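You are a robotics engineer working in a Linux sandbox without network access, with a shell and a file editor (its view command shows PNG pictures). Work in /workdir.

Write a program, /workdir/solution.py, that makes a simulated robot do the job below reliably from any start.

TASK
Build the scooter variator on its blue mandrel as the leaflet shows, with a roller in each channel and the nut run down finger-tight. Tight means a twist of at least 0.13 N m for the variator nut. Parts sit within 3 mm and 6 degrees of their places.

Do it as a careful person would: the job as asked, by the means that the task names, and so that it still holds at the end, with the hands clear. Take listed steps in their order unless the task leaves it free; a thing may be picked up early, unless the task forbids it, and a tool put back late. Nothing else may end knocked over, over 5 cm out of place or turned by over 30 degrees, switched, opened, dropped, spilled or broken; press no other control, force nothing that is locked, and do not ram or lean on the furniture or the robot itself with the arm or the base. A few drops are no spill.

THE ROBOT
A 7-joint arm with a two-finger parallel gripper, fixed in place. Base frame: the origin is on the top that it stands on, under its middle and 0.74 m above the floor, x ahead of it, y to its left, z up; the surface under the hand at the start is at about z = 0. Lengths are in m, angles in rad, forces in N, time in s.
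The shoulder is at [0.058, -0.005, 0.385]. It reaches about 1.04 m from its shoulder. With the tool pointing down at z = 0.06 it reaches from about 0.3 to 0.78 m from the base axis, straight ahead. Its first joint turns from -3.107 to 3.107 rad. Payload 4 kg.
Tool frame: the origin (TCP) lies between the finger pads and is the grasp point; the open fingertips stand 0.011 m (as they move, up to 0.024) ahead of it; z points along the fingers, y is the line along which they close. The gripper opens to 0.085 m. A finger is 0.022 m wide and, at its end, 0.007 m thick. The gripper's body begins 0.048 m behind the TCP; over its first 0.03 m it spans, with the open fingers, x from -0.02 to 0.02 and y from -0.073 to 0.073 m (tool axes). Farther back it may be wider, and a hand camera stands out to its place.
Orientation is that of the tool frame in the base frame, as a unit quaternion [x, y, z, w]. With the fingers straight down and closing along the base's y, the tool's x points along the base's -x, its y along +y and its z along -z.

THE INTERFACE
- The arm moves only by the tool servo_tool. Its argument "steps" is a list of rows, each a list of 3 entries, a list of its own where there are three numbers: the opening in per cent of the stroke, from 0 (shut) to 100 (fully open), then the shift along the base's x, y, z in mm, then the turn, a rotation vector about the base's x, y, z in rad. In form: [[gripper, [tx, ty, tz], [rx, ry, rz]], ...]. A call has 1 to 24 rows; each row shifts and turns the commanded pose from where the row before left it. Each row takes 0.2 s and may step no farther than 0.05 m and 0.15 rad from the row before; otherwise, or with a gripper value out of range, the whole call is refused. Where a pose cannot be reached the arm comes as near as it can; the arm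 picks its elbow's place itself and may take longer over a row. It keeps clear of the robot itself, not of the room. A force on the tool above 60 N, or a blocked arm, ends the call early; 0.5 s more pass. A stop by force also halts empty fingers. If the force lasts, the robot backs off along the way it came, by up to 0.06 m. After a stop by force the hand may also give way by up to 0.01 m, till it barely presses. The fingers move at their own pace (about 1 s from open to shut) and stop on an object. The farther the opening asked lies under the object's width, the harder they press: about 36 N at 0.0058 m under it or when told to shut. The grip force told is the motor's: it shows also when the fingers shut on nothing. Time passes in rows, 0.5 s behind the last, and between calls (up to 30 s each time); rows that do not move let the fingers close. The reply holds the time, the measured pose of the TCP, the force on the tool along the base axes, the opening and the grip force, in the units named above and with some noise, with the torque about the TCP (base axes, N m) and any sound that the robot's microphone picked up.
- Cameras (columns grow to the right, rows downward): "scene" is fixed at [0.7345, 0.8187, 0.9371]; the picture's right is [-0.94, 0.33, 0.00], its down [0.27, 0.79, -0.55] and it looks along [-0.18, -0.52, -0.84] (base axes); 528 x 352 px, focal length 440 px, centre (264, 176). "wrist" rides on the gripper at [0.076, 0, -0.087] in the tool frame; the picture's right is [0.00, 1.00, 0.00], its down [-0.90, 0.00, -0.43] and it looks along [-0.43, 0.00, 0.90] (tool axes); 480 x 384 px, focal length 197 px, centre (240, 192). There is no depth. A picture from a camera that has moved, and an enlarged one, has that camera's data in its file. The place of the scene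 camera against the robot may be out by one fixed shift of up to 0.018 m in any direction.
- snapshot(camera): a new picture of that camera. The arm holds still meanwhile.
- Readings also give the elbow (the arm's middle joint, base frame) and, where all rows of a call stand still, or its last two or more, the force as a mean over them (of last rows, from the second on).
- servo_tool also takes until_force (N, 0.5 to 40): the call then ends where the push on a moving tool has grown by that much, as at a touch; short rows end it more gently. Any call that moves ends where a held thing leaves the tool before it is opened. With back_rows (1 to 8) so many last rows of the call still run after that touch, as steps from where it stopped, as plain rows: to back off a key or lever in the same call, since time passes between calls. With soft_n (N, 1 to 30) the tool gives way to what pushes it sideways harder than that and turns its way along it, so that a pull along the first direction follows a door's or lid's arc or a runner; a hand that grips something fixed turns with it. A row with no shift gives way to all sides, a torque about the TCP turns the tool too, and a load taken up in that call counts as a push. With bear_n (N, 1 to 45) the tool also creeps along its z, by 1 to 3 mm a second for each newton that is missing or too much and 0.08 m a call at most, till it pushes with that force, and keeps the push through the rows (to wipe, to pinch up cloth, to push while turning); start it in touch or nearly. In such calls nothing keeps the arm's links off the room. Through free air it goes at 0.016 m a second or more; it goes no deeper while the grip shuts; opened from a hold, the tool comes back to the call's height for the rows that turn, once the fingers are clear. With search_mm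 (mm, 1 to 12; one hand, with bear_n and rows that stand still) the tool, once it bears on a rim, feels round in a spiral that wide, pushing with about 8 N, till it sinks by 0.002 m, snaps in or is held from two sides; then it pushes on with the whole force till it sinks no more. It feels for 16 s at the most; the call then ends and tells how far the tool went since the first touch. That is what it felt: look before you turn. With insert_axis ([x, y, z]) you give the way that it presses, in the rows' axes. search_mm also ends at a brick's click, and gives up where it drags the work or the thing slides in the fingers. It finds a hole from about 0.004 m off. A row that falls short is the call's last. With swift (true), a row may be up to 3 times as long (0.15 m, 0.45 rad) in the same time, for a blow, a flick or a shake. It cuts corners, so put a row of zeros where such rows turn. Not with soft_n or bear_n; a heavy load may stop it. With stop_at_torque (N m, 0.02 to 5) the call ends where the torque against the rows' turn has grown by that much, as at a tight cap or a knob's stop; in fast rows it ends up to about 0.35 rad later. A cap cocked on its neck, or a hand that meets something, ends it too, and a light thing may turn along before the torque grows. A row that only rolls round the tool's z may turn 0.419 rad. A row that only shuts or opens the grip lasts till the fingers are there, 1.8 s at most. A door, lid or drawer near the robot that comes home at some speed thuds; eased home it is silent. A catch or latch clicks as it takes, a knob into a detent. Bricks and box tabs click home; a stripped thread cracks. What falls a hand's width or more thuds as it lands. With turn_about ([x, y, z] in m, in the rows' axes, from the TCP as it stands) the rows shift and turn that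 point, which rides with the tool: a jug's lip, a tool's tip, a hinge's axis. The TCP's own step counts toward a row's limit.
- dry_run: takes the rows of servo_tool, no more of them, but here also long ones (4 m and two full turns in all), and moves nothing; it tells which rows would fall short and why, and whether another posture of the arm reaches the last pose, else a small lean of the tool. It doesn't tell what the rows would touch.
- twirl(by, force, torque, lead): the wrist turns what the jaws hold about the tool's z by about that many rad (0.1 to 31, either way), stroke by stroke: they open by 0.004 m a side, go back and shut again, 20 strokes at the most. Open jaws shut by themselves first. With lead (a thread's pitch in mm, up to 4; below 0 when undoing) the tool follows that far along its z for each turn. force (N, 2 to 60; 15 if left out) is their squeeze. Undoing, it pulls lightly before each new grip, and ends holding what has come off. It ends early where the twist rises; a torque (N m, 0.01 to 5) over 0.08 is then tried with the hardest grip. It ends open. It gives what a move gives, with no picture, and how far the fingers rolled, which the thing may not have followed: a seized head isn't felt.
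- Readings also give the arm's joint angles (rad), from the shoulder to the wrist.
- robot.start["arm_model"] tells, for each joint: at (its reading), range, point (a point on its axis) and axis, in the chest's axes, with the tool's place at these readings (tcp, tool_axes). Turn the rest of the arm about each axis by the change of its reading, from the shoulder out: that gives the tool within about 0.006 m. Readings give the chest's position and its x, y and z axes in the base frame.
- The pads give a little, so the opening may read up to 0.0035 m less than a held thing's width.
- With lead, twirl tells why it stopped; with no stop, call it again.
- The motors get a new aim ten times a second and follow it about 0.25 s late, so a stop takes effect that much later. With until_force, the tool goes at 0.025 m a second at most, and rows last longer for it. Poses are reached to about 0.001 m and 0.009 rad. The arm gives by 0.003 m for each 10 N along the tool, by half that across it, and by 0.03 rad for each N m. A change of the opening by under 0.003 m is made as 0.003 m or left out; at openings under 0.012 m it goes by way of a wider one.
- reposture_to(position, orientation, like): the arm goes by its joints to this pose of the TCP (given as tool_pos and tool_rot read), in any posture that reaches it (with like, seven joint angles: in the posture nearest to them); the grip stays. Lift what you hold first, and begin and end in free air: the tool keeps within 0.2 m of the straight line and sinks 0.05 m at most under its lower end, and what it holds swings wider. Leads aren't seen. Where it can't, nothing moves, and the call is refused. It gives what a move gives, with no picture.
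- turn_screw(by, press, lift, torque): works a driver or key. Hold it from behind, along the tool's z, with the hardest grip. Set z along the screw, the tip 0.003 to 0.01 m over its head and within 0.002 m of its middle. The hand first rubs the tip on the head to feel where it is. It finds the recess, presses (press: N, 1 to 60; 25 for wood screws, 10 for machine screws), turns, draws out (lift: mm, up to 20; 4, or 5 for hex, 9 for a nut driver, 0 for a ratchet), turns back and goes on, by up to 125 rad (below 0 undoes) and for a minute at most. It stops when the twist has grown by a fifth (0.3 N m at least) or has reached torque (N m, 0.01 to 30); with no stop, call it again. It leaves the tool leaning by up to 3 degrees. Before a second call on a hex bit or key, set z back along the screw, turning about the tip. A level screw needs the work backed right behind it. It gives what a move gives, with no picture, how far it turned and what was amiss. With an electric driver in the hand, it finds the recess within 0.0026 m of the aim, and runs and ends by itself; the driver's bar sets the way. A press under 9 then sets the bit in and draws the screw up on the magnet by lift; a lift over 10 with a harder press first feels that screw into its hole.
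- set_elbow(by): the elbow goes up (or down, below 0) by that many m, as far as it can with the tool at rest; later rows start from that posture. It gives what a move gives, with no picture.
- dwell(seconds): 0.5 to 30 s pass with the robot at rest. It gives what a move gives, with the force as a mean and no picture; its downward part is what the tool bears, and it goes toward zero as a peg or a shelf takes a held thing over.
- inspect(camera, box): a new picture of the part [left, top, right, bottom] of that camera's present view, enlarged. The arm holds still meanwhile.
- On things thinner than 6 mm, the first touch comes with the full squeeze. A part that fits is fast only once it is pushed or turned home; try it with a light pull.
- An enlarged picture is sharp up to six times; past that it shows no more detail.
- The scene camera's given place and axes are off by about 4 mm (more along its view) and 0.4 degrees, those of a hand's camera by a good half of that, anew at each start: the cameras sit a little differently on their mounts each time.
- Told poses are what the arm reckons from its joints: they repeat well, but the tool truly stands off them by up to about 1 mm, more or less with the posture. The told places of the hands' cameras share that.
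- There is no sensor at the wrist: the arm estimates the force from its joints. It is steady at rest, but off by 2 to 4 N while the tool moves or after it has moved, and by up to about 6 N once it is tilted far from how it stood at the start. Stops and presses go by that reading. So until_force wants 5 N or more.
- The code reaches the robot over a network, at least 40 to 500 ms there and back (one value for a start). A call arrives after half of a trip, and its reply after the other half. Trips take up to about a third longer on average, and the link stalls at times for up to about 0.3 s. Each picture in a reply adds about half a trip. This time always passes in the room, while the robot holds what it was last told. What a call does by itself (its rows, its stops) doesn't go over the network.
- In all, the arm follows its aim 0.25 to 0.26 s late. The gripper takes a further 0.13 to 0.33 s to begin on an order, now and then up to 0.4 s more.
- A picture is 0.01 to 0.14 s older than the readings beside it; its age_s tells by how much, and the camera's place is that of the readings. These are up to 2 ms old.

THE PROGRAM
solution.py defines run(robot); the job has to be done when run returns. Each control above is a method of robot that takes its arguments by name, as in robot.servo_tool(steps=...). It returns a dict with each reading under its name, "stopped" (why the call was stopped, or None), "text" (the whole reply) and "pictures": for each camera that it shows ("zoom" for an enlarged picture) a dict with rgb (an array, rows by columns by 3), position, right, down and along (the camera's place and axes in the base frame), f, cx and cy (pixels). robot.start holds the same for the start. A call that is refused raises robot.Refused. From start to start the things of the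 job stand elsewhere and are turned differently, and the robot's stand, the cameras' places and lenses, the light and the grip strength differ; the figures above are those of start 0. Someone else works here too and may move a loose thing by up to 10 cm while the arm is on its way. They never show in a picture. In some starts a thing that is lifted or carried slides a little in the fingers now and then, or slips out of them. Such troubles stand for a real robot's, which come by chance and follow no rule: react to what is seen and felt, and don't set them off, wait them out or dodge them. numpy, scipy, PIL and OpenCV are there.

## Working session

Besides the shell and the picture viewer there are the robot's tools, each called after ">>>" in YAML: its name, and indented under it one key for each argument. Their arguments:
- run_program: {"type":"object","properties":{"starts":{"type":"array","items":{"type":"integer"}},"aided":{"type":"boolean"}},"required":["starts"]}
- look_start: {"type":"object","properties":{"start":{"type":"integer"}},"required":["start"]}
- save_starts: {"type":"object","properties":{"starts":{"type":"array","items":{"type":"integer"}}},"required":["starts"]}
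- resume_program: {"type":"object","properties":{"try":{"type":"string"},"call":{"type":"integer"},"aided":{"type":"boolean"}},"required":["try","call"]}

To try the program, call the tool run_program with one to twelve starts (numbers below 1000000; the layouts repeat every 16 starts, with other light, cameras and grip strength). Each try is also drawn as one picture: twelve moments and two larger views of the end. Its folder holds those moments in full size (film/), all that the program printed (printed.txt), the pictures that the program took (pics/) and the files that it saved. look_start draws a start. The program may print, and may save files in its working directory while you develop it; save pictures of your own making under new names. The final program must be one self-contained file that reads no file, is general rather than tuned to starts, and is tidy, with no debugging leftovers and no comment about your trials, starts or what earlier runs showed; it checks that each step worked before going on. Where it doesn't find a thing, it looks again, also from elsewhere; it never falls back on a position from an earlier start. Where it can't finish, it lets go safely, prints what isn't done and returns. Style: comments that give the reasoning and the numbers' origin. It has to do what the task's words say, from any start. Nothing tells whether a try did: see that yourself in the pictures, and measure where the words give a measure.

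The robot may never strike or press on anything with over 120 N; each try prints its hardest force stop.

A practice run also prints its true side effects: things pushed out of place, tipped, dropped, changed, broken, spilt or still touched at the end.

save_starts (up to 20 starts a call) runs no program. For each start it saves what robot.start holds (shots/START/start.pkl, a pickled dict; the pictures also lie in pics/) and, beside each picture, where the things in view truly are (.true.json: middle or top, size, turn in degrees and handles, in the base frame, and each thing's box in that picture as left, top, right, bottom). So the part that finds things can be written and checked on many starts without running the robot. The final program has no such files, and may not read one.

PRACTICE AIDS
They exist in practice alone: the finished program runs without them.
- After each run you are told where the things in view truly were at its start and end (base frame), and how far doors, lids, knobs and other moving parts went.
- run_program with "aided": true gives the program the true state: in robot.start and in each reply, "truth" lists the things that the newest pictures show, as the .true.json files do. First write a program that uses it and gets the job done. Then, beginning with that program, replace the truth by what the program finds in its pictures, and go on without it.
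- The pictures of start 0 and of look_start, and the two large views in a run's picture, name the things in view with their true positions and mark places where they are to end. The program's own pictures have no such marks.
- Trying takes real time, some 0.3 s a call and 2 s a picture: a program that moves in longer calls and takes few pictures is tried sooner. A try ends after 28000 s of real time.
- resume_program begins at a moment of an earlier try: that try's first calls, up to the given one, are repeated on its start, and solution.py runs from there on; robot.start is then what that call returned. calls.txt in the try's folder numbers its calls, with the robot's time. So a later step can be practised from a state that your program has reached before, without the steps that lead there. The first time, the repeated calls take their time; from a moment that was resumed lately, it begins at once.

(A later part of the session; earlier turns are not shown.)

>>> run_program:
  starts: [220,189,232,233,234,235,236,237,238,239,240,241]
  aided: false

```text
start 220: the program ran to its end; ended at 1583 s after 724 calls; force stops 0; side effects: none; picture: runs/058_start220/film.png
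truly, at the start (base frame, m): starter dog middle [0.095, 0.624, 0.005], turned 75.0 degrees; finned drive face middle [0.233, 0.798, 0.016], turned -92.0 degrees; copper shim middle [0.198, 0.409, 0.015], turned -84.0 degrees; long drive boss middle [0.116, 0.707, 0.018], turned 158.0 degrees; sliding face middle [0.408, 0.774, 0.021], turned -112.0 degrees; roller weight middle [0.457, 0.402, 0.01], turned 52.0 degrees; roller weight middle [0.177, 0.601, 0.01], turned -18.0 degrees; roller weight middle [0.445, 0.479, 0.015], turned -2.0 degrees; roller weight middle [0.359, 0.599, 0.01], turned -142.0 degrees; roller weight middle [0.247, 0.222, 0.01], turned -138.0 degrees; roller weight middle [0.198, 0.558, 0.01], turned 24.0 degrees; ramp plate middle [0.325, 0.395, 0.009], turned -125.0 degrees; slide guide middle [0.117, 0.346, 0.008], turned 145.0 degrees; slide guide middle [0.107, 0.409, 0.008], turned -146.0 degrees; slide guide middle [0.378, 0.247, 0.008], turned -54.0 degrees; spacer collar middle [0.308, 0.277, 0.006], turned -163.0 degrees
truly, at the end (base frame, m): finned drive face middle [0.295, 0.55, 0.05], turned -111.0 degrees; sliding face middle [0.295, 0.55, 0.088], turned -88.0 degrees; ramp plate middle [0.295, 0.55, 0.106], turned -88.0 degrees; slide guide middle [0.342, 0.552, 0.102], turned 2.0 degrees; slide guide middle [0.27, 0.59, 0.102], turned 122.0 degrees; slide guide middle [0.273, 0.509, 0.102], turned -118.0 degrees; spacer collar middle [0.295, 0.55, 0.121], turned -141.0 degrees; steel washer middle [0.295, 0.551, 0.128], turned -106.0 degrees; variator nut middle [0.295, 0.55, 0.136], turned 125.0 degrees; shim rest middle [0.201, 0.38, 0.007], turned -84.0 degrees; roller holder middle [0.435, 0.555, 0.004],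 turned -90.0 degrees; variator leaflet middle [0.626, 0.491, 0.133], turned -90.0 degrees
The variator is built and its nut is tight.

start 189: the program ran to its end; ended at 1950 s after 960 calls; force stops 0; side effects: none; picture: runs/058_start189/film.png
truly, at the start (base frame, m): starter dog middle [0.114, 0.582, 0.005], turned -98.0 degrees; finned drive face middle [0.155, 0.821, 0.016], turned -65.0 degrees; copper shim middle [0.16, 0.474, 0.015], turned -98.0 degrees; long drive boss middle [0.272, 0.699, 0.018], turned 33.0 degrees; sliding face middle [0.366, 0.817, 0.021], turned -78.0 degrees; roller weight middle [0.381, 0.716, 0.01], turned 112.0 degrees; roller weight middle [0.468, 0.632, 0.01], turned 143.0 degrees; roller weight middle [0.355, 0.61, 0.01], turned -36.0 degrees; roller weight middle [0.373, 0.258, 0.01], turned -154.0 degrees; roller weight middle [0.454, 0.338, 0.01], turned -27.0 degrees; roller weight middle [0.399, 0.607, 0.01], turned -38.0 degrees; ramp plate middle [0.315, 0.446, 0.009], turned -156.0 degrees; slide guide middle [0.478, 0.281, 0.008], turned 139.0 degrees; slide guide middle [0.273, 0.295, 0.008], turned 74.0 degrees; slide guide middle [0.314, 0.333, 0.008], turned 160.0 degrees; spacer collar middle [0.396, 0.318, 0.006], turned -56.0 degrees
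truly, at the end (base frame, m): finned drive face middle [0.295, 0.6, 0.05], turned -88.0 degrees; sliding face middle [0.295, 0.6, 0.088], turned -90.0 degrees; ramp plate middle [0.295, 0.6, 0.106], turned -91.0 degrees; slide guide middle [0.272, 0.56, 0.102], turned -120.0 degrees; slide guide middle [0.272, 0.641, 0.102], turned 120.0 degrees; slide guide middle [0.343, 0.6, 0.102], turned 0.0 degrees; spacer collar middle [0.295, 0.6, 0.121], turned -25.0 degrees; steel washer middle [0.295, 0.601, 0.128], turned -115.0 degrees; variator nut middle [0.295, 0.6, 0.136], turned 2.0 degrees; shim rest middle [0.156, 0.444, 0.007], turned -98.0 degrees; roller holder middle [0.435, 0.605, 0.004], turned -90.0 degrees; variator leaflet middle [0.599, 0.536, 0.133], turned -92.0 degrees
starter dog: the fingers didn't close on it
starter dog: it slipped out
roller: it slipped out
roller: it slipped out
roller: it slipped out
The variator is built and its nut is tight.

start 232: the program ran to its end; ended at 1628 s after 819 calls; force stops 0; side effects: none; picture: runs/058_start232/film.png
truly, at the start (base frame, m): starter dog middle [0.32, 0.549, 0.005], turned -54.0 degrees; finned drive face middle [0.003, 0.67, 0.016], turned 77.0 degrees; copper shim middle [0.136, 0.378, 0.015], turned -116.0 degrees; long drive boss middle [0.046, 0.532, 0.018], turned 50.0 degrees; sliding face middle [0.33, 0.714, 0.021], turned -75.0 degrees; roller weight middle [0.101, 0.579, 0.01], turned -140.0 degrees; roller weight middle [0.205, 0.686, 0.01], turned 138.0 degrees; roller weight middle [0.18, 0.64, 0.01], turned 1.0 degrees; roller weight middle [0.164, 0.592, 0.01], turned 54.0 degrees; roller weight middle [0.428, 0.567, 0.01], turned 42.0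 degrees; roller weight middle [0.382, 0.245, 0.01], turned -148.0 degrees; ramp plate middle [0.282, 0.367, 0.009], turned 86.0 degrees; slide guide middle [0.378, 0.305, 0.008], turned 139.0 degrees; slide guide middle [0.184, 0.445, 0.008], turned 58.0 degrees; slide guide middle [0.296, 0.255, 0.008], turned 169.0 degrees; spacer collar middle [0.214, 0.267, 0.006], turned 98.0 degrees
truly, at the end (base frame, m): finned drive face middle [0.245, 0.5, 0.05], turned 56.0 degrees; sliding face middle [0.245, 0.5, 0.088], turned -89.0 degrees; ramp plate middle [0.245, 0.5, 0.106], turned 150.0 degrees; slide guide middle [0.292, 0.501, 0.102], turned 0.0 degrees; slide guide middle [0.221, 0.541, 0.102], turned 121.0 degrees; slide guide middle [0.222, 0.459, 0.102], turned -120.0 degrees; spacer collar middle [0.245, 0.5, 0.121], turned 116.0 degrees; steel washer middle [0.246, 0.5, 0.128], turned -100.0 degrees; variator nut middle [0.245, 0.5, 0.136], turned 122.0 degrees; shim rest middle [0.123, 0.351, 0.007], turned -116.0 degrees; roller holder middle [0.385, 0.505, 0.004], turned -90.0 degrees; variator leaflet middle [0.556, 0.499, 0.133], turned -91.0 degrees
The variator is built and its nut is tight.

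start 233: the program ran to its end; ended at 1560 s after 806 calls; force stops 0; side effects: none; picture: runs/058_start233/film.png
truly, at the start (base frame, m): starter dog middle [0.633, 0.453, 0.005], turned 58.0 degrees; finned drive face middle [0.763, 0.407, 0.016], turned 61.0 degrees; copper shim middle [0.478, 0.187, 0.015], turned -135.0 degrees; long drive boss middle [0.749, 0.21, 0.018], turned 152.0 degrees; sliding face middle [0.872, 0.283, 0.021], turned 109.0 degrees; roller weight middle [0.681, 0.052, 0.017], turned 152.0 degrees; roller weight middle [0.521, 0.39, 0.01], turned -2.0 degrees; roller weight middle [0.568, 0.307, 0.01], turned 167.0 degrees; roller weight middle [0.612, 0.345, 0.01], turned 89.0 degrees; roller weight middle [0.617, 0.009, 0.01], turned 165.0 degrees; roller weight middle [0.393, 0.043, 0.01], turned -132.0 degrees; ramp plate middle [0.53, 0.074, 0.009], turned 119.0 degrees; slide guide middle [0.519, 0.318, 0.008], turned 79.0 degrees; slide guide middle [0.753, 0.056, 0.008], turned -89.0 degrees; slide guide middle [0.403, 0.329, 0.008], turned -169.0 degrees; spacer collar middle [0.636, 0.112, 0.006], turned 113.0 degrees
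truly, at the end (base frame, m): finned drive face middle [0.633, 0.216, 0.05], turned 61.0 degrees; sliding face middle [0.633, 0.216, 0.088], turned 105.0 degrees; ramp plate middle [0.633, 0.216, 0.106], turned 105.0 degrees; slide guide middle [0.645, 0.262, 0.102], turned 75.0 degrees; slide guide middle [0.666, 0.183, 0.102], turned -45.0 degrees; slide guide middle [0.588, 0.204, 0.102], turned -165.0 degrees; spacer collar middle [0.633, 0.216, 0.121], turned 42.0 degrees; steel washer middle [0.633, 0.216, 0.128], turned -169.0 degrees; variator nut middle [0.633, 0.216, 0.136], turned -164.0 degrees; shim rest middle [0.456, 0.166, 0.007], turned -136.0 degrees; roller holder middle [0.731, 0.109, 0.004], turned -135.0 degrees; variator leaflet middle [0.864, -0.014, 0.133], turned -136.0 degrees
ramp plate: it isn't where it was
The variator is built and its nut is tight.

start 234: the program ran to its end; ended at 1466 s after 959 calls; force stops 0; side effects: none; picture: runs/058_start234/film.png
truly, at the start (base frame, m): starter dog middle [0.527, 0.372, 0.005], turned 33.0 degrees; finned drive face middle [0.657, 0.319, 0.016], turned -139.0 degrees; copper shim middle [0.376, 0.179, 0.015], turned -144.0 degrees; long drive boss middle [0.711, 0.417, 0.018], turned 135.0 degrees; sliding face middle [0.785, 0.247, 0.021], turned -130.0 degrees; roller weight middle [0.601, 0.118, 0.01], turned -88.0 degrees; roller weight middle [0.513, 0.304, 0.01], turned -137.0 degrees; roller weight middle [0.432, 0.236, 0.01], turned 50.0 degrees; roller weight middle [0.412, 0.286, 0.01], turned -76.0 degrees; roller weight middle [0.649, 0.188, 0.01], turned -152.0 degrees; roller weight middle [0.328, -0.098, 0.01], turned -113.0 degrees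; ramp plate middle [0.46, 0.08, 0.009], turned -162.0 degrees; slide guide middle [0.329, 0.024, 0.008], turned 74.0 degrees; slide guide middle [0.289, -0.062, 0.008], turned -88.0 degrees; slide guide middle [0.428, -0.092, 0.008], turned 71.0 degrees; spacer collar middle [0.564, 0.27, 0.006], turned 12.0 degrees
truly, at the end (base frame, m): finned drive face middle [0.527, 0.18, 0.05], turned -138.0 degrees; sliding face middle [0.527, 0.18, 0.088], turned -134.0 degrees; ramp plate middle [0.527, 0.18, 0.107], turned -134.0 degrees; slide guide middle [0.561, 0.147, 0.102], turned -44.0 degrees; slide guide middle [0.539, 0.226, 0.102], turned 76.0 degrees; spacer collar middle [0.564, 0.27, 0.006], turned 12.0 degrees; steel washer middle [0.327, 0.144, 0.015], turned -144.0 degrees; variator nut middle [0.345, -0.045, 0.007], turned -122.0 degrees
roller: it slipped out
slide guide: it slipped out
Not finished: no slide guide was found. Still to do: fit the slide guide, fit the spacer collar, fit the washer, fit the nut, run the nut down.

start 235: the program ran to its end; ended at 1735 s after 886 calls; force stops 0; side effects: none; picture: runs/058_start235/film.png
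truly, at the start (base frame, m): starter dog middle [0.73, 0.307, 0.005], turned 62.0 degrees; finned drive face middle [0.718, 0.491, 0.016], turned -130.0 degrees; copper shim middle [0.471, 0.188, 0.015], turned -158.0 degrees; long drive boss middle [0.611, 0.39, 0.018], turned 111.0 degrees; sliding face middle [0.883, 0.276, 0.021], turned -48.0 degrees; roller weight middle [0.662, 0.124, 0.01], turned -162.0 degrees; roller weight middle [0.82, 0.129, 0.01], turned 131.0 degrees; roller weight middle [0.743, 0.223, 0.01], turned 19.0 degrees; roller weight middle [0.543, 0.25, 0.01], turned 169.0 degrees; roller weight middle [0.612, -0.012, 0.01], turned -29.0 degrees; roller weight middle [0.604, 0.334, 0.01], turned 114.0 degrees; ramp plate middle [0.542, 0.079, 0.009], turned -162.0 degrees; slide guide middle [0.42, 0.279, 0.008], turned -91.0 degrees; slide guide middle [0.58, -0.031, 0.008], turned -103.0 degrees; slide guide middle [0.522, -0.097, 0.008], turned 175.0 degrees; spacer collar middle [0.356, 0.114, 0.006], turned 67.0 degrees
truly, at the end (base frame, m): finned drive face middle [0.633, 0.215, 0.05], turned -139.0 degrees; sliding face middle [0.633, 0.216, 0.088], turned -16.0 degrees; ramp plate middle [0.633, 0.216, 0.106], turned -137.0 degrees; slide guide middle [0.647, 0.261, 0.102], turned 73.0 degrees; slide guide middle [0.665, 0.182, 0.102], turned -47.0 degrees; slide guide middle [0.588, 0.205, 0.102], turned -167.0 degrees; spacer collar middle [0.633, 0.216, 0.121], turned 56.0 degrees; steel washer middle [0.633, 0.216, 0.128], turned -164.0 degrees; variator nut middle [0.633, 0.216, 0.136], turned 18.0 degrees; shim rest middle [0.444, 0.177, 0.007], turned -158.0 degrees; roller holder middle [0.736, 0.12, 0.004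], turned -135.0 degrees; variator leaflet middle [0.858, -0.01, 0.133], turned -135.0 degrees
sliding face: it slipped out
roller: it slipped out
The variator is built and its nut is tight.

start 236: the program ran to its end; ended at 1543 s after 753 calls; force stops 0; side effects: none; picture: runs/058_start236/film.png
truly, at the start (base frame, m): starter dog middle [0.095, 0.624, 0.005], turned 75.0 degrees; finned drive face middle [0.233, 0.798, 0.016], turned -92.0 degrees; copper shim middle [0.198, 0.409, 0.015], turned -84.0 degrees; long drive boss middle [0.116, 0.707, 0.018], turned 158.0 degrees; sliding face middle [0.409, 0.774, 0.021], turned -112.0 degrees; roller weight middle [0.457, 0.402, 0.01], turned 52.0 degrees; roller weight middle [0.177, 0.601, 0.01], turned -18.0 degrees; roller weight middle [0.445, 0.479, 0.015], turned -2.0 degrees; roller weight middle [0.359, 0.599, 0.01], turned -142.0 degrees; roller weight middle [0.247, 0.222, 0.01], turned -138.0 degrees; roller weight middle [0.199, 0.558, 0.01], turned 24.0 degrees; ramp plate middle [0.325, 0.395, 0.009], turned -125.0 degrees; slide guide middle [0.117, 0.346, 0.008], turned 144.0 degrees; slide guide middle [0.107, 0.409, 0.008], turned -146.0 degrees; slide guide middle [0.378, 0.247, 0.008], turned -54.0 degrees; spacer collar middle [0.309, 0.277, 0.006], turned -163.0 degrees
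truly, at the end (base frame, m): finned drive face middle [0.295, 0.55, 0.05], turned -108.0 degrees; sliding face middle [0.295, 0.55, 0.088], turned -88.0 degrees; ramp plate middle [0.295, 0.55, 0.106], turned -88.0 degrees; slide guide middle [0.342, 0.552, 0.102], turned 2.0 degrees; slide guide middle [0.27, 0.59, 0.102], turned 122.0 degrees; slide guide middle [0.273, 0.509, 0.102], turned -119.0 degrees; spacer collar middle [0.295, 0.55, 0.121], turned -144.0 degrees; steel washer middle [0.295, 0.55, 0.128], turned -104.0 degrees; variator nut middle [0.295, 0.55, 0.136], turned 123.0 degrees; shim rest middle [0.201, 0.379, 0.007], turned -84.0 degrees; roller holder middle [0.435, 0.555, 0.004], turned -90.0 degrees
nut: it slipped out
The variator is built and its nut is tight.

start 237: the program ran to its end; ended at 1708 s after 1092 calls; force stops 0; side effects: vr guide0 on the floor; picture: runs/058_start237/film.png
truly, at the start (base frame, m): starter dog middle [0.114, 0.582, 0.005], turned -98.0 degrees; finned drive face middle [0.155, 0.821, 0.016], turned -65.0 degrees; copper shim middle [0.16, 0.474, 0.015], turned -98.0 degrees; long drive boss middle [0.272, 0.699, 0.018], turned 33.0 degrees; sliding face middle [0.366, 0.817, 0.021], turned -78.0 degrees; roller weight middle [0.381, 0.716, 0.01], turned 112.0 degrees; roller weight middle [0.468, 0.632, 0.01], turned 143.0 degrees; roller weight middle [0.355, 0.61, 0.01], turned -36.0 degrees; roller weight middle [0.373, 0.258, 0.01], turned -154.0 degrees; roller weight middle [0.454, 0.338, 0.01], turned -27.0 degrees; roller weight middle [0.399, 0.607, 0.01], turned -38.0 degrees; ramp plate middle [0.315, 0.446, 0.009], turned -156.0 degrees; slide guide middle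 [0.478, 0.281, 0.008], turned 139.0 degrees; slide guide middle [0.273, 0.295, 0.008], turned 74.0 degrees; slide guide middle [0.314, 0.333, 0.008], turned 160.0 degrees; spacer collar middle [0.396, 0.318, 0.006], turned -56.0 degrees
truly, at the end (base frame, m): finned drive face middle [0.295, 0.6, 0.05], turned -97.0 degrees; sliding face middle [0.296, 0.6, 0.088], turned -91.0 degrees; ramp plate middle [0.295, 0.6, 0.107], turned -91.0 degrees; slide guide middle [0.271, 0.56, 0.102], turned -121.0 degrees; slide guide middle [0.342, 0.599, 0.102], turned -2.0 degrees; spacer collar middle [0.396, 0.318, 0.006], turned -56.0 degrees; steel washer middle [0.152, 0.414, 0.015], turned -98.0 degrees; variator nut middle [0.384, 0.561, 0.007], turned -85.0 degrees
Not finished: no slide guide was found. Still to do: fit the slide guide, fit the spacer collar, fit the washer, fit the nut, run the nut down.

start 238: the program ran to its end; ended at 1746 s after 865 calls; force stops 0; side effects: none; picture: runs/058_start238/film.png
truly, at the start (base frame, m): starter dog middle [0.168, 0.609, 0.005], turned -100.0 degrees; finned drive face middle [0.111, 0.795, 0.016], turned 137.0 degrees; copper shim middle [0.136, 0.51, 0.015], turned -85.0 degrees; long drive boss middle [0.379, 0.598, 0.018], turned 5.0 degrees; sliding face middle [0.386, 0.751, 0.021], turned -92.0 degrees; roller weight middle [0.271, 0.625, 0.01], turned 75.0 degrees; roller weight middle [0.232, 0.577, 0.01], turned 125.0 degrees; roller weight middle [0.38, 0.247, 0.01], turned -30.0 degrees; roller weight middle [0.052, 0.531, 0.01], turned -16.0 degrees; roller weight middle [0.333, 0.263, 0.01], turned -7.0 degrees; roller weight middle [0.212, 0.495, 0.01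], turned 129.0 degrees; ramp plate middle [0.325, 0.395, 0.009], turned -125.0 degrees; slide guide middle [0.48, 0.428, 0.008], turned -146.0 degrees; slide guide middle [0.21, 0.311, 0.008], turned -179.0 degrees; slide guide middle [0.458, 0.355, 0.008], turned 79.0 degrees; spacer collar middle [0.491, 0.642, 0.006], turned 172.0 degrees
truly, at the end (base frame, m): finned drive face middle [0.295, 0.55, 0.05], turned 112.0 degrees; sliding face middle [0.295, 0.55, 0.088], turned -90.0 degrees; ramp plate middle [0.295, 0.55, 0.106], turned -91.0 degrees; slide guide middle [0.271, 0.51, 0.102], turned -121.0 degrees; slide guide middle [0.342, 0.55, 0.102], turned -1.0 degrees; slide guide middle [0.272, 0.591, 0.102], turned 119.0 degrees; spacer collar middle [0.295, 0.55, 0.121], turned 53.0 degrees; steel washer middle [0.295, 0.551, 0.128], turned -99.0 degrees; variator nut middle [0.295, 0.55, 0.136], turned -117.0 degrees; shim rest middle [0.139, 0.48, 0.007], turned -85.0 degrees; roller holder middle [0.435, 0.555, 0.004], turned -90.0 degrees
The variator is built and its nut is tight.

start 239: the program ran to its end; ended at 1626 s after 829 calls; force stops 0; side effects: none; picture: runs/058_start239/film.png
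truly, at the start (base frame, m): starter dog middle [0.554, 0.242, 0.005], turned -36.0 degrees; finned drive face middle [0.548, 0.404, 0.016], turned 152.0 degrees; copper shim middle [0.336, 0.225, 0.015], turned -120.0 degrees; long drive boss middle [0.455, -0.025, 0.018], turned 134.0 degrees; sliding face middle [0.729, 0.269, 0.021], turned -128.0 degrees; roller weight middle [0.393, 0.106, 0.01], turned -49.0 degrees; roller weight middle [0.403, 0.04, 0.01], turned -6.0 degrees; roller weight middle [0.622, 0.0, 0.01], turned -142.0 degrees; roller weight middle [0.522, -0.025, 0.008], turned -20.0 degrees; roller weight middle [0.302, 0.05, 0.01], turned 130.0 degrees; roller weight middle [0.403, 0.187, 0.01], turned 37.0 degrees; ramp plate middle [0.428, 0.284, 0.009], turned 47.0 degrees; slide guide middle [0.285, 0.098, 0.008], turned -37.0 degrees; slide guide middle [0.282, -0.015, 0.008], turned 18.0 degrees; slide guide middle [0.406, -0.045, 0.008], turned -37.0 degrees; spacer collar middle [0.246, -0.075, 0.006], turned -20.0 degrees
truly, at the end (base frame, m): finned drive face middle [0.492, 0.145, 0.05], turned 176.0 degrees; sliding face middle [0.492, 0.145, 0.088], turned -15.0 degrees; ramp plate middle [0.492, 0.145, 0.106], turned -15.0 degrees; slide guide middle [0.504, 0.191, 0.102], turned 75.0 degrees; slide guide middle [0.447, 0.133, 0.102], turned -165.0 degrees; slide guide middle [0.525, 0.112, 0.102], turned -44.0 degrees; spacer collar middle [0.492, 0.145, 0.121], turned -57.0 degrees; steel washer middle [0.492, 0.145, 0.128], turned -155.0 degrees; variator nut middle [0.491, 0.145, 0.136], turned 14.0 degrees; shim rest middle [0.321, 0.199, 0.007], turned -120.0 degrees; roller holder middle [0.603, 0.079, 0.004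], turned -138.0 degrees; variator leaflet middle [0.708, -0.1, 0.133], turned -134.0 degrees
roller: it isn't where it was
The variator is built and its nut is tight.

start 240: the program ran to its end; ended at 1525 s after 794 calls; force stops 0; side effects: none; picture: runs/058_start240/film.png
truly, at the start (base frame, m): starter dog middle [0.549, 0.43, 0.005], turned 6.0 degrees; finned drive face middle [0.691, 0.47, 0.016], turned -67.0 degrees; copper shim middle [0.485, 0.352, 0.015], turned -113.0 degrees; long drive boss middle [0.618, 0.337, 0.018], turned -94.0 degrees; sliding face middle [0.899, 0.315, 0.021], turned 23.0 degrees; roller weight middle [0.617, 0.098, 0.01], turned -27.0 degrees; roller weight middle [0.72, 0.305, 0.01], turned 83.0 degrees; roller weight middle [0.764, 0.339, 0.01], turned 96.0 degrees; roller weight middle [0.624, 0.019, 0.01], turned -147.0 degrees; roller weight middle [0.745, 0.23, 0.01], turned -134.0 degrees; roller weight middle [0.513, -0.123, 0.01], turned 90.0 degrees; ramp plate middle [0.511, 0.063, 0.009], turned 105.0 degrees; slide guide middle [0.382, 0.269, 0.008], turned 77.0 degrees; slide guide middle [0.682, 0.138, 0.008], turned -115.0 degrees; slide guide middle [0.421, 0.365, 0.008], turned -161.0 degrees; spacer collar middle [0.482, -0.086, 0.006], turned -89.0 degrees
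truly, at the end (base frame, m): finned drive face middle [0.633, 0.215, 0.05], turned -75.0 degrees; sliding face middle [0.633, 0.216, 0.088], turned -16.0 degrees; ramp plate middle [0.633, 0.216, 0.106], turned 104.0 degrees; slide guide middle [0.646, 0.261, 0.102], turned 74.0 degrees; slide guide middle [0.588, 0.204, 0.102], turned -166.0 degrees; slide guide middle [0.665, 0.182, 0.102], turned -46.0 degrees; spacer collar middle [0.633, 0.216, 0.121], turned -63.0 degrees; steel washer middle [0.633, 0.215, 0.128], turned -175.0 degrees; variator nut middle [0.633, 0.216, 0.136], turned 16.0 degrees; shim rest middle [0.474, 0.324, 0.007], turned -113.0 degrees; roller holder middle [0.735, 0.12, 0.004], turned -135.0 degrees
starter dog: it slipped out
roller: it slipped out
nut: it slipped out
The variator is built and its nut is tight.

start 241: the program ran to its end; ended at 1641 s after 798 calls; force stops 0; side effects: none; picture: runs/058_start241/film.png
truly, at the start (base frame, m): starter dog middle [0.52, 0.28, 0.005], turned -23.0 degrees; finned drive face middle [0.619, 0.505, 0.016], turned -105.0 degrees; copper shim middle [0.456, 0.199, 0.015], turned -154.0 degrees; long drive boss middle [0.689, 0.303, 0.018], turned 172.0 degrees; sliding face middle [0.808, 0.336, 0.021], turned -133.0 degrees; roller weight middle [0.635, -0.004, 0.01], turned 52.0 degrees; roller weight middle [0.553, -0.144, 0.01], turned -134.0 degrees; roller weight middle [0.607, 0.328, 0.01], turned -145.0 degrees; roller weight middle [0.446, 0.061, 0.01], turned -168.0 degrees; roller weight middle [0.686, 0.155, 0.01], turned 18.0 degrees; roller weight middle [0.72, 0.027, 0.01], turned 61.0 degrees; ramp plate middle [0.554, 0.08, 0.009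], turned 142.0 degrees; slide guide middle [0.458, 0.319, 0.008], turned -92.0 degrees; slide guide middle [0.349, 0.133, 0.008], turned -169.0 degrees; slide guide middle [0.544, -0.052, 0.008], turned -152.0 degrees; spacer collar middle [0.333, 0.069, 0.006], turned 176.0 degrees
truly, at the end (base frame, m): finned drive face middle [0.633, 0.215, 0.05], turned -140.0 degrees; sliding face middle [0.633, 0.216, 0.088], turned -134.0 degrees; ramp plate middle [0.633, 0.216, 0.106], turned 106.0 degrees; slide guide middle [0.645, 0.261, 0.102], turned 76.0 degrees; slide guide middle [0.667, 0.183, 0.102], turned -45.0 degrees; slide guide middle [0.588, 0.203, 0.102], turned -164.0 degrees; spacer collar middle [0.633, 0.216, 0.121], turned 179.0 degrees; steel washer middle [0.633, 0.216, 0.128], turned -144.0 degrees; variator nut middle [0.633, 0.216, 0.136], turned -160.0 degrees; roller holder middle [0.735, 0.12, 0.004], turned -135.0 degrees; variator leaflet middle [0.864, -0.013, 0.133], turned -135.0 degrees; shim rest middle [0.429, 0.186, 0.007], turned -154.0 degrees
The variator is built and its nut is tight.
```

```bash
cd /workdir && cp solution.py dev/final_v2.py; grep -n "met something" -B12 -A16 runs/055_start199/log.txt | cut -c1-190
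```

```text
736-== nut 0 t 1315
737-  go t 1318 miss [0.20 0.16 0.10] 0.288 j [0.53 0.30 -0.02 2.3 -0.02 0.07 0.03] z 0.23 
738-  go t 1319 miss [-0.10 0.26 -0.06] 0.306 j [0.54 0.34 -0.02 2.4 -0.02 0.02 0.03] z 0.218 
739-  d121_find_nut 0.92 at [492.5 271.1 6.2] 0.615 [('copper shim', 0.43), ('roller', 0.56)]
740-  grip cost 3 yaw/tilt 5.03 0 open 0.034 turn None r 0.51
741-  go t 1324 miss [-0.60 0.06 0.20] 0.306 j [0.54 0.30 -0.02 2.3 -0.02 0.07 0.03] z 0.23 
742-  go t 1328 miss [-0.34 0.38 0.40] 0.269 j [0.55 0.65 -0.01 1.5 0.00 0.96 0.09] z 0.23 
743-  go t 1330 miss [0.16 0.18 0.0] 0.269 j [0.55 0.91 -0.01 1.6 0.01 0.59 0.09] z 0.0733 
744-  d122_hover_nut 0.93 at [492.2 271.0 6.7] [-0.37 -0.09 0.51]
745-  go t 1331 miss [-0.17 0.07 0.79] 0.592 j [0.55 0.94 -0.01 1.6 0.01 0.55 0.09] z 0.0558 
746-  lower stopped in row 6: the force on the tool changed by as much a miss [0.23 0.47 8.4] [0.4, -0.6, -0.6]
747-  go t 1333 miss [0.23 0.47 8.4] 0.44 j [0.55 0.99 -0.01 1.6 0.01 0.53 0.09] z 0.0281 
748:SETBACK the fingers met something at [492.4 271.5 36.5]
749-  go t 1336 miss [-0.60 -0.40 0.0] 0.472 j [0.55 0.70 -0.02 1.6 0.02 0.86 0.08] z 0.192 
750-== nut 1 t 1338
751-  go t 1339 miss [-0.30 -0.10 -0.20] 0.472 j [0.55 0.65 -0.02 1.5 0.02 0.95 0.08] z 0.23 
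752-  go t 1346 miss [-0.26 0.26 -0.30] 0.181 j [0.10 0.79 -0.03 1.3 -0.39 1.2 2.2] z 0.23 
753-  go t 1347 miss [0.24 0.06 0.14] 0.181 j [0.10 0.81 -0.04 1.4 -0.39 1.2 2.2] z 0.218 
754-  d123_find_nut 0.933 at [492.2 271.2 6.2] 0.628 [('copper shim', 0.41), ('roller', 0.53)]
755-  grip cost 3.03 yaw/tilt -54.9 0 open 0.034 turn None r 0.51
756-  go t 1352 miss [-0.56 0.06 0.30] 0.401 j [0.10 0.79 -0.04 1.3 -0.39 1.2 2.2] z 0.23 
757-  go t 1361 miss [0.10 0.43 0.0] 0.225 j [0.56 0.65 0.00 1.5 -0.00 0.96 -0.95] z 0.23 
758-  go t 1363 miss [-0.40 0.63 0.30] 0.314 j [0.56 0.91 0.01 1.6 -0.01 0.61 -0.94] z 0.0733 
759-  d124_hover_nut 0.943 at [492.1 270.9 6.8] [-0.10 -0.22 0.55]
760-  go t 1364 miss [-0.21 0.85 0.25] 0.227 j [0.56 0.95 0.01 1.6 -0.02 0.57 -0.95] z 0.0558 
761-  lower  miss [-0.11 0.85 -0.05] [-0.5, -2.4, 1.1]
762-  go t 1366 miss [-0.11 0.85 -0.05] 0.227 j [0.56 1.0 0.01 1.6 -0.02 0.52 -0.94] z 0.0281 
763-  closed 22.1 for 22 24.7
764-  go t 1369 miss [-0.21 -0.25 0.45] 0.227 j [0.57 0.91 0.02 1.6 -0.02 0.60 -0.94] z 0.0731 
```

View /workdir/runs/058_start237/film.png

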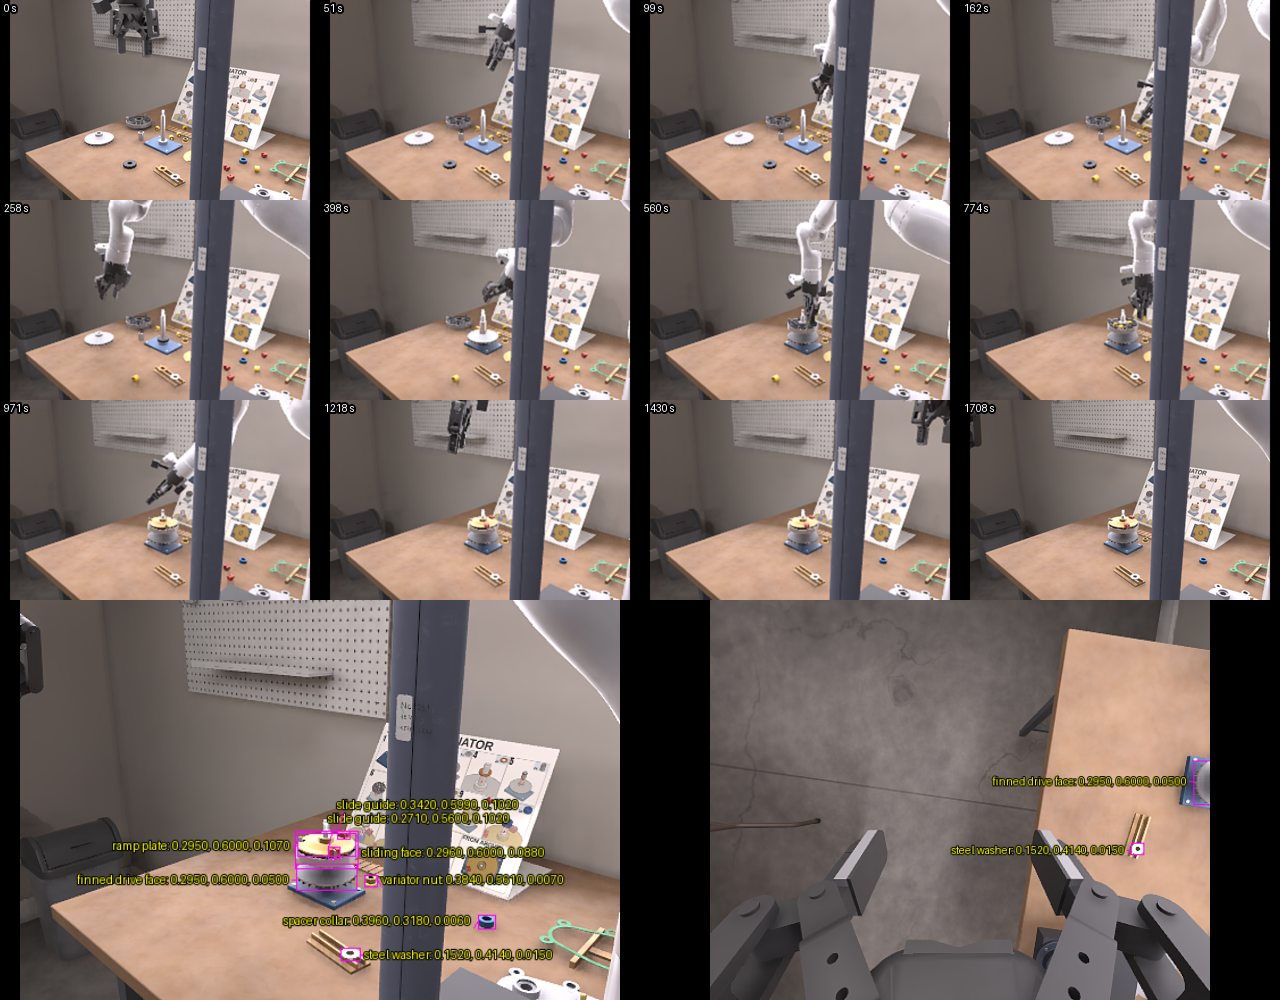

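View /workdir/runs/058_start234/film.png

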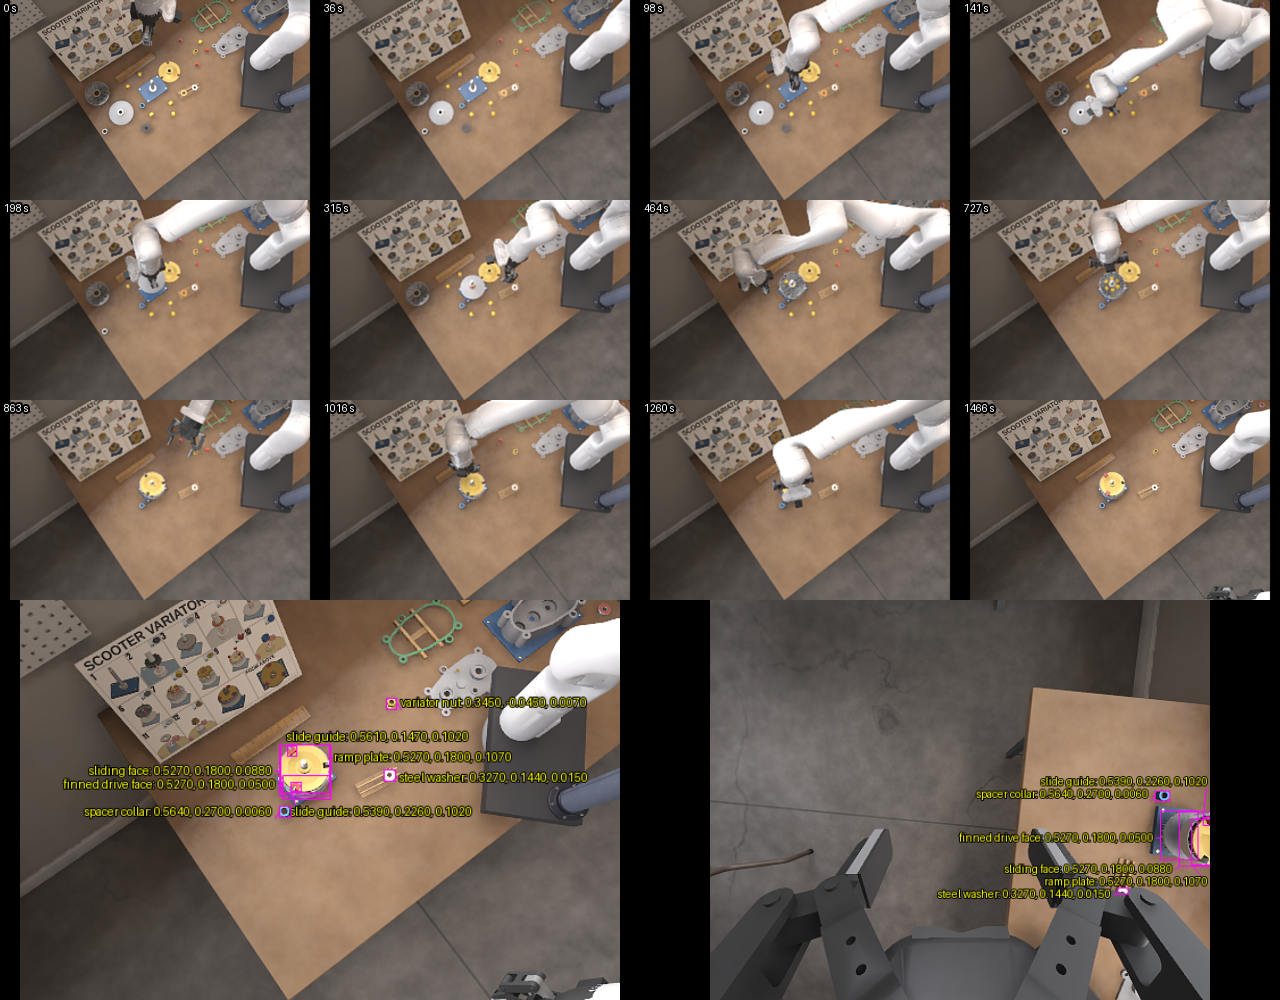

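```bash
cd /workdir; ls runs/058_start237/film runs/058_start234/film
```

```text
runs/058_start234/film:
00_0s.png
01_36s.png
02_98s.png
03_141s.png
04_198s.png
05_315s.png
06_464s.png
07_727s.png
08_863s.png
09_1016s.png
10_1260s.png
11_1466s.png

runs/058_start237/film:
00_0s.png
01_51s.png
02_99s.png
03_162s.png
04_258s.png
05_398s.png
06_560s.png
07_774s.png
08_971s.png
09_1218s.png
10_1430s.png
11_1708s.png
```

```bash
cd /workdir && cat > dev/seq.py <<'EOF'
"""seq.py RUN t0 t1 out [cols] [scale]: the program's pictures between two robot times."""
import sys, glob, re, numpy as np
from PIL import Image, ImageDraw
run, t0, t1, out = sys.argv[1], float(sys.argv[2]), float(sys.argv[3]), sys.argv[4]
cols = int(sys.argv[5]) if len(sys.argv) > 5 else 6; scale = float(sys.argv[6]) if len(sys.argv) > 6 else 0.55
calls = [l.split() for l in open(f'runs/{run}/calls.txt')]
ins = [(int(c[0]), float(c[1])) for c in calls if c[3] == 'inspect']
files = sorted(glob.glob(f'runs/{run}/pics/*_zoom.png'), key=lambda f: int(f.split('/')[-1].split('_')[0]))
assert len(ins) == len(files), (len(ins), len(files))
tiles = []
for (n, t), f in zip(ins, files):
    if t0 <= t <= t1:
        im = Image.open(f).convert('RGB').resize((int(480*scale), int(384*scale)))
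        ImageDraw.Draw(im).text((3, 3), f'call {n} t{t:.0f} {f.split("/")[-1][:-9]}', fill='lime'); tiles.append(np.array(im))
tiles += [tiles[0]*0] * (-len(tiles) % cols)
Image.fromarray(np.vstack([np.hstack(tiles[k:k+cols]) for k in range(0, len(tiles), cols)])).save(out); print(len(tiles))
EOF
python dev/seq.py 058_start237 965 1215 pics/s237.png 7 0.55; python dev/seq.py 058_start234 850 1040 pics/s234.png 7 0.55
```

```text
35
21
```

View /workdir/pics/s237.png

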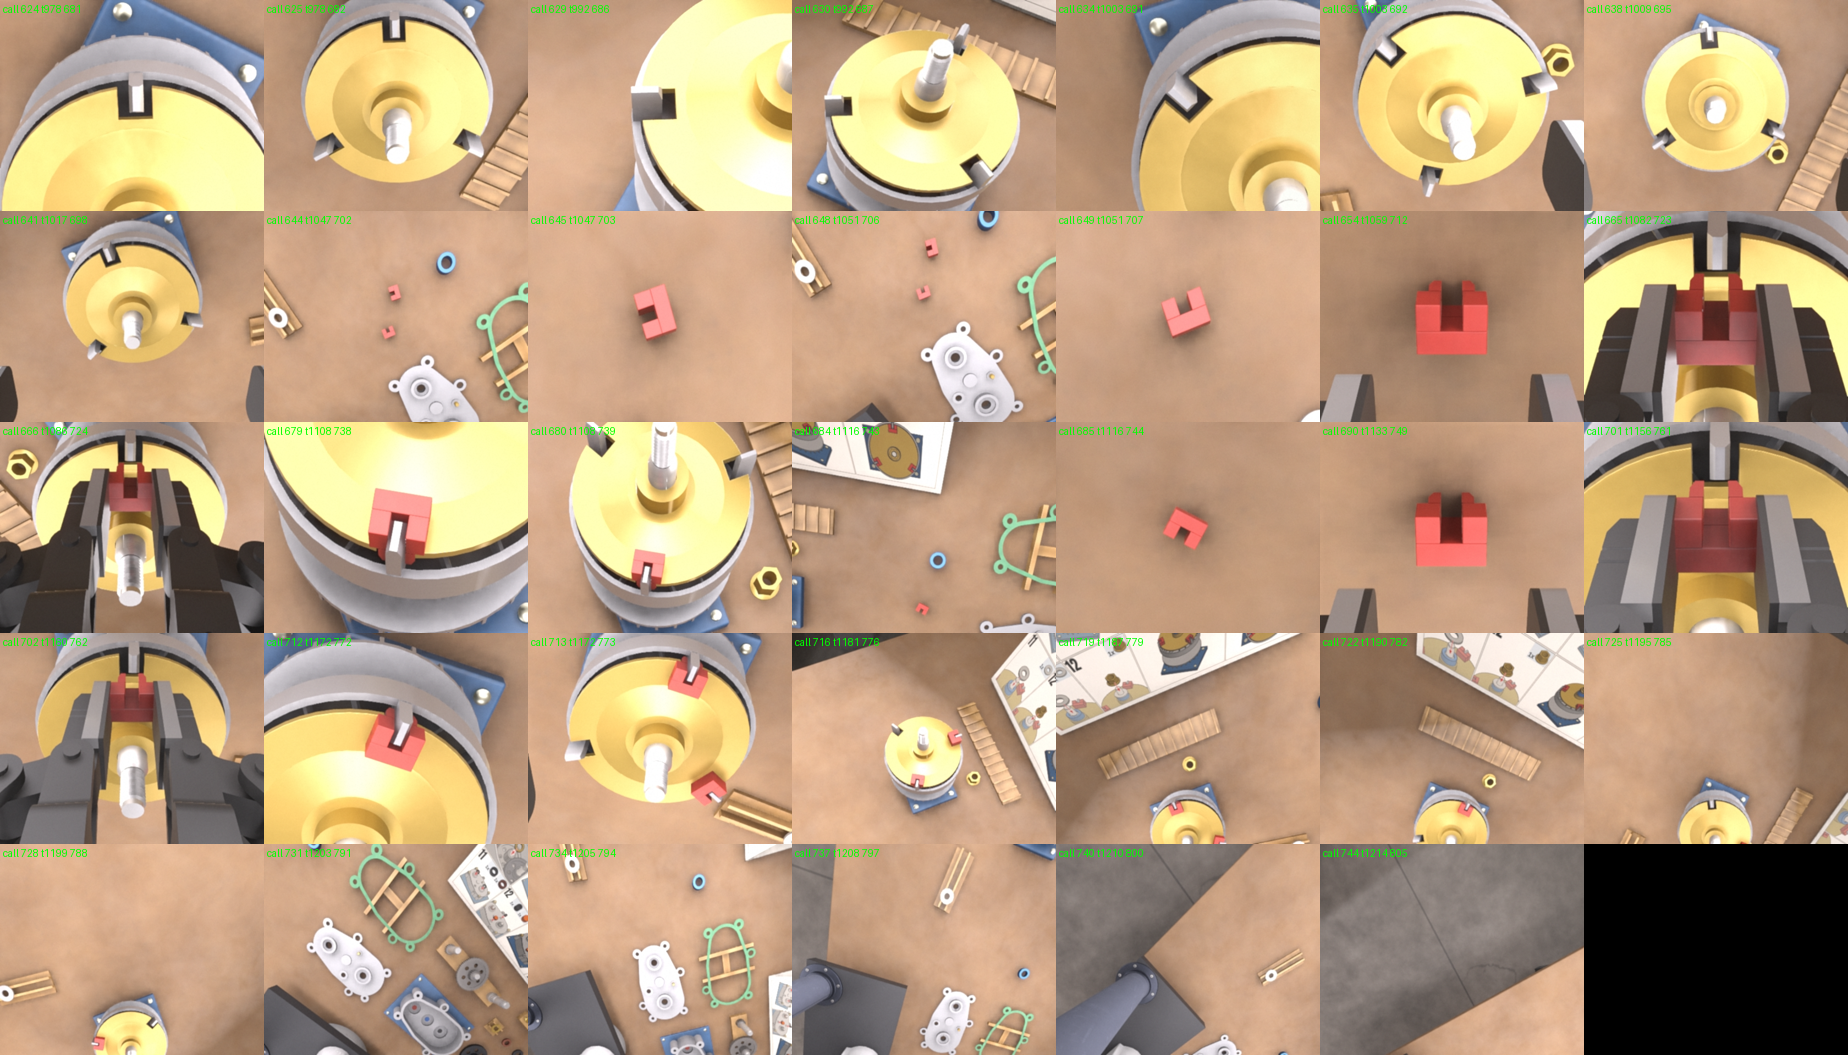

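```bash
cd /workdir && python dev/seq.py 058_start237 880 980 pics/s237b.png 4 0.95; awk '$2>900 && $2<980' runs/058_start237/calls.txt | tr '\n' ';'; grep -n -A60 "def put_in" src/80_job.py | head -80
```

```text
8
588 921.9 s dry_run;589 922.9 s servo_tool;590 925.2 s reposture_to;591 926.0 s servo_tool;592 926.1 s inspect;593 926.3 s inspect;594 929.8 s dry_run;595 931.6 s servo_tool;596 932.4 s servo_tool;597 940.0 s reposture_to;598 941.5 s servo_tool;599 941.6 s inspect;600 942.6 s servo_tool;601 944.4 s servo_tool;602 945.8 s servo_tool;603 947.1 s servo_tool;604 947.9 s servo_tool;605 952.6 s servo_tool;606 954.3 s reposture_to;607 955.1 s servo_tool;608 956.3 s servo_tool;609 957.7 s servo_tool;610 958.7 s servo_tool;611 961.3 s servo_tool;612 962.3 s servo_tool;613 962.4 s inspect;614 964.3 s inspect;615 965.9 s servo_tool;616 967.0 s servo_tool;617 967.8 s servo_tool;618 969.3 s servo_tool;619 970.8 s servo_tool;620 972.6 s servo_tool;621 972.7 s dry_run;622 973.7 s servo_tool;623 977.7 s reposture_to;624 977.8 s inspect;625 977.9 s inspect;262:    def put_in(self):
263-        """Lowers the held part into its place. Returns that place."""
264-        part, on_shaft = self.held.part, self.held.part in SEATS
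265-        _, seat, tool = min(
266-            self.placings(part, self.held.pose, self.grip.width),
267-            key=lambda option: option[0] + 5 * flat_distance(option[1].p, self.arm.aim.p))
268-        entry = self.mandrel.p[2] + MANDREL.height if on_shaft else seat.p[2] + 0.015
269-        nudge = self.bias * on_shaft
270-
271-        def at_height(tool, z):
272-            return tool.shifted(UP * (z - (tool @ self.held.pose).p[2]))
273-
274-        def remoteness(tool):
275-            here = self.arm.aim
276-            return np.linalg.norm(tool.R - here.R) + 100 * flat_distance(tool.p, here.p)
277-
278-        self.travel(at_height(tool, entry + 0.012))
279-        for attempt in range(5):
280-            picture = self.look_in_hand()
281-            if self.pose_of(SLIDING):
282-                self.follow_turn([picture, self.eye.close(self.mandrel.p + 0.1 * UP, 0.06)])
283-            _, seat, placing = min(self.placings(part, self.held.pose, self.grip.width),
284-                                   key=lambda option: remoteness(option[2]))
285-            # A ring that has missed the shaft was tipped up on the side where the shaft is. With
286-            # no such hint, the aim goes round from the third try on. The arm errs by about 1 mm.
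287-            lean, grope = (self.arm.tool @ self.held.pose).R[:, 2] * LEVEL, 0.0
288-            if attempt and on_shaft and np.linalg.norm(lean) > 1.3 * DEG:
289-                nudge = nudge - 0.0008 * unit(lean)
290-            elif attempt > 1:
291-                grope = 0.001 * heading(attempt * 2.5)
292-            tool = placing.shifted(nudge + grope)
293-            force = TOUCH if part is NUT else min(10 + 3 * attempt, 20) + 5 * (part is GUIDE)
294-            self.go(at_height(tool, entry + 0.005))
295-            if (part is GUIDE and not self.pose_of(GUIDE)
296-                    and self.lower(at_height(tool, entry - 0.0055), force) < 0.0015):
297-                # Once on its post, the first guide turns the sliding face to match the notch.
298-                lag = wrap(self.pose_of(RAMP).yaw - self.pose_of(SLIDING).yaw, RAMP.period)
299-                tool = tool.turned(lag * UP, self.mandrel.p)
300-                self.go(at_height(tool, entry - 0.0065))
301-            # What can be led all the way is pressed on its seat; the arm gives 2 mm at 7 N.
302-            press = 0.002 * ((tool @ self.held.pose).p[2] < seat.p[2] + 1e-4)
303-            left = self.lower(tool.shifted(-press * UP), force) - press
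304-            log('  reached', ((self.arm.tool @ self.held.pose).p[2] - seat.p[2]) / MM, 'over seat; left', left / MM)  # dbg
305-            if left < (0.004 if on_shaft else 0.002):
306-                if part is GUIDE:
307-                    self.turn_back(tool)
308-                elif on_shaft:
309-                    self.learn_bias(part, tool.p - placing.p, self.arm.tool.p - tool.p)
310-                return seat
311-            if part is ROLLER:       # a rib's flat top doesn't pull: the miss is the arm's own
312-                nudge = (tool.p - self.arm.tool.p) * LEVEL
313-            self.go(at_height(self.arm.aim, entry + 0.012), step=0.01)
314-        raise Setback("it won't go into its place")
315-
316-    def learn_bias(self, part, nudge, pull):
317-        """A bore has 0.3 mm of play, so the shaft pulls the hand to where it truly stands. Not
318-        all of the pull is taken over, since the arm also misses by 0.3 mm in free air."""
319-        self.bias = (nudge + 0.7 * pull) * LEVEL
320-        if part is RAMP:         # from now on the aim goes by the stack as it is seen
321-            self.bias -= (self.pose_of(SLIDING).p - self.mandrel.p) * LEVEL
322-        log('  bias', self.bias / MM)  # dbg
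```

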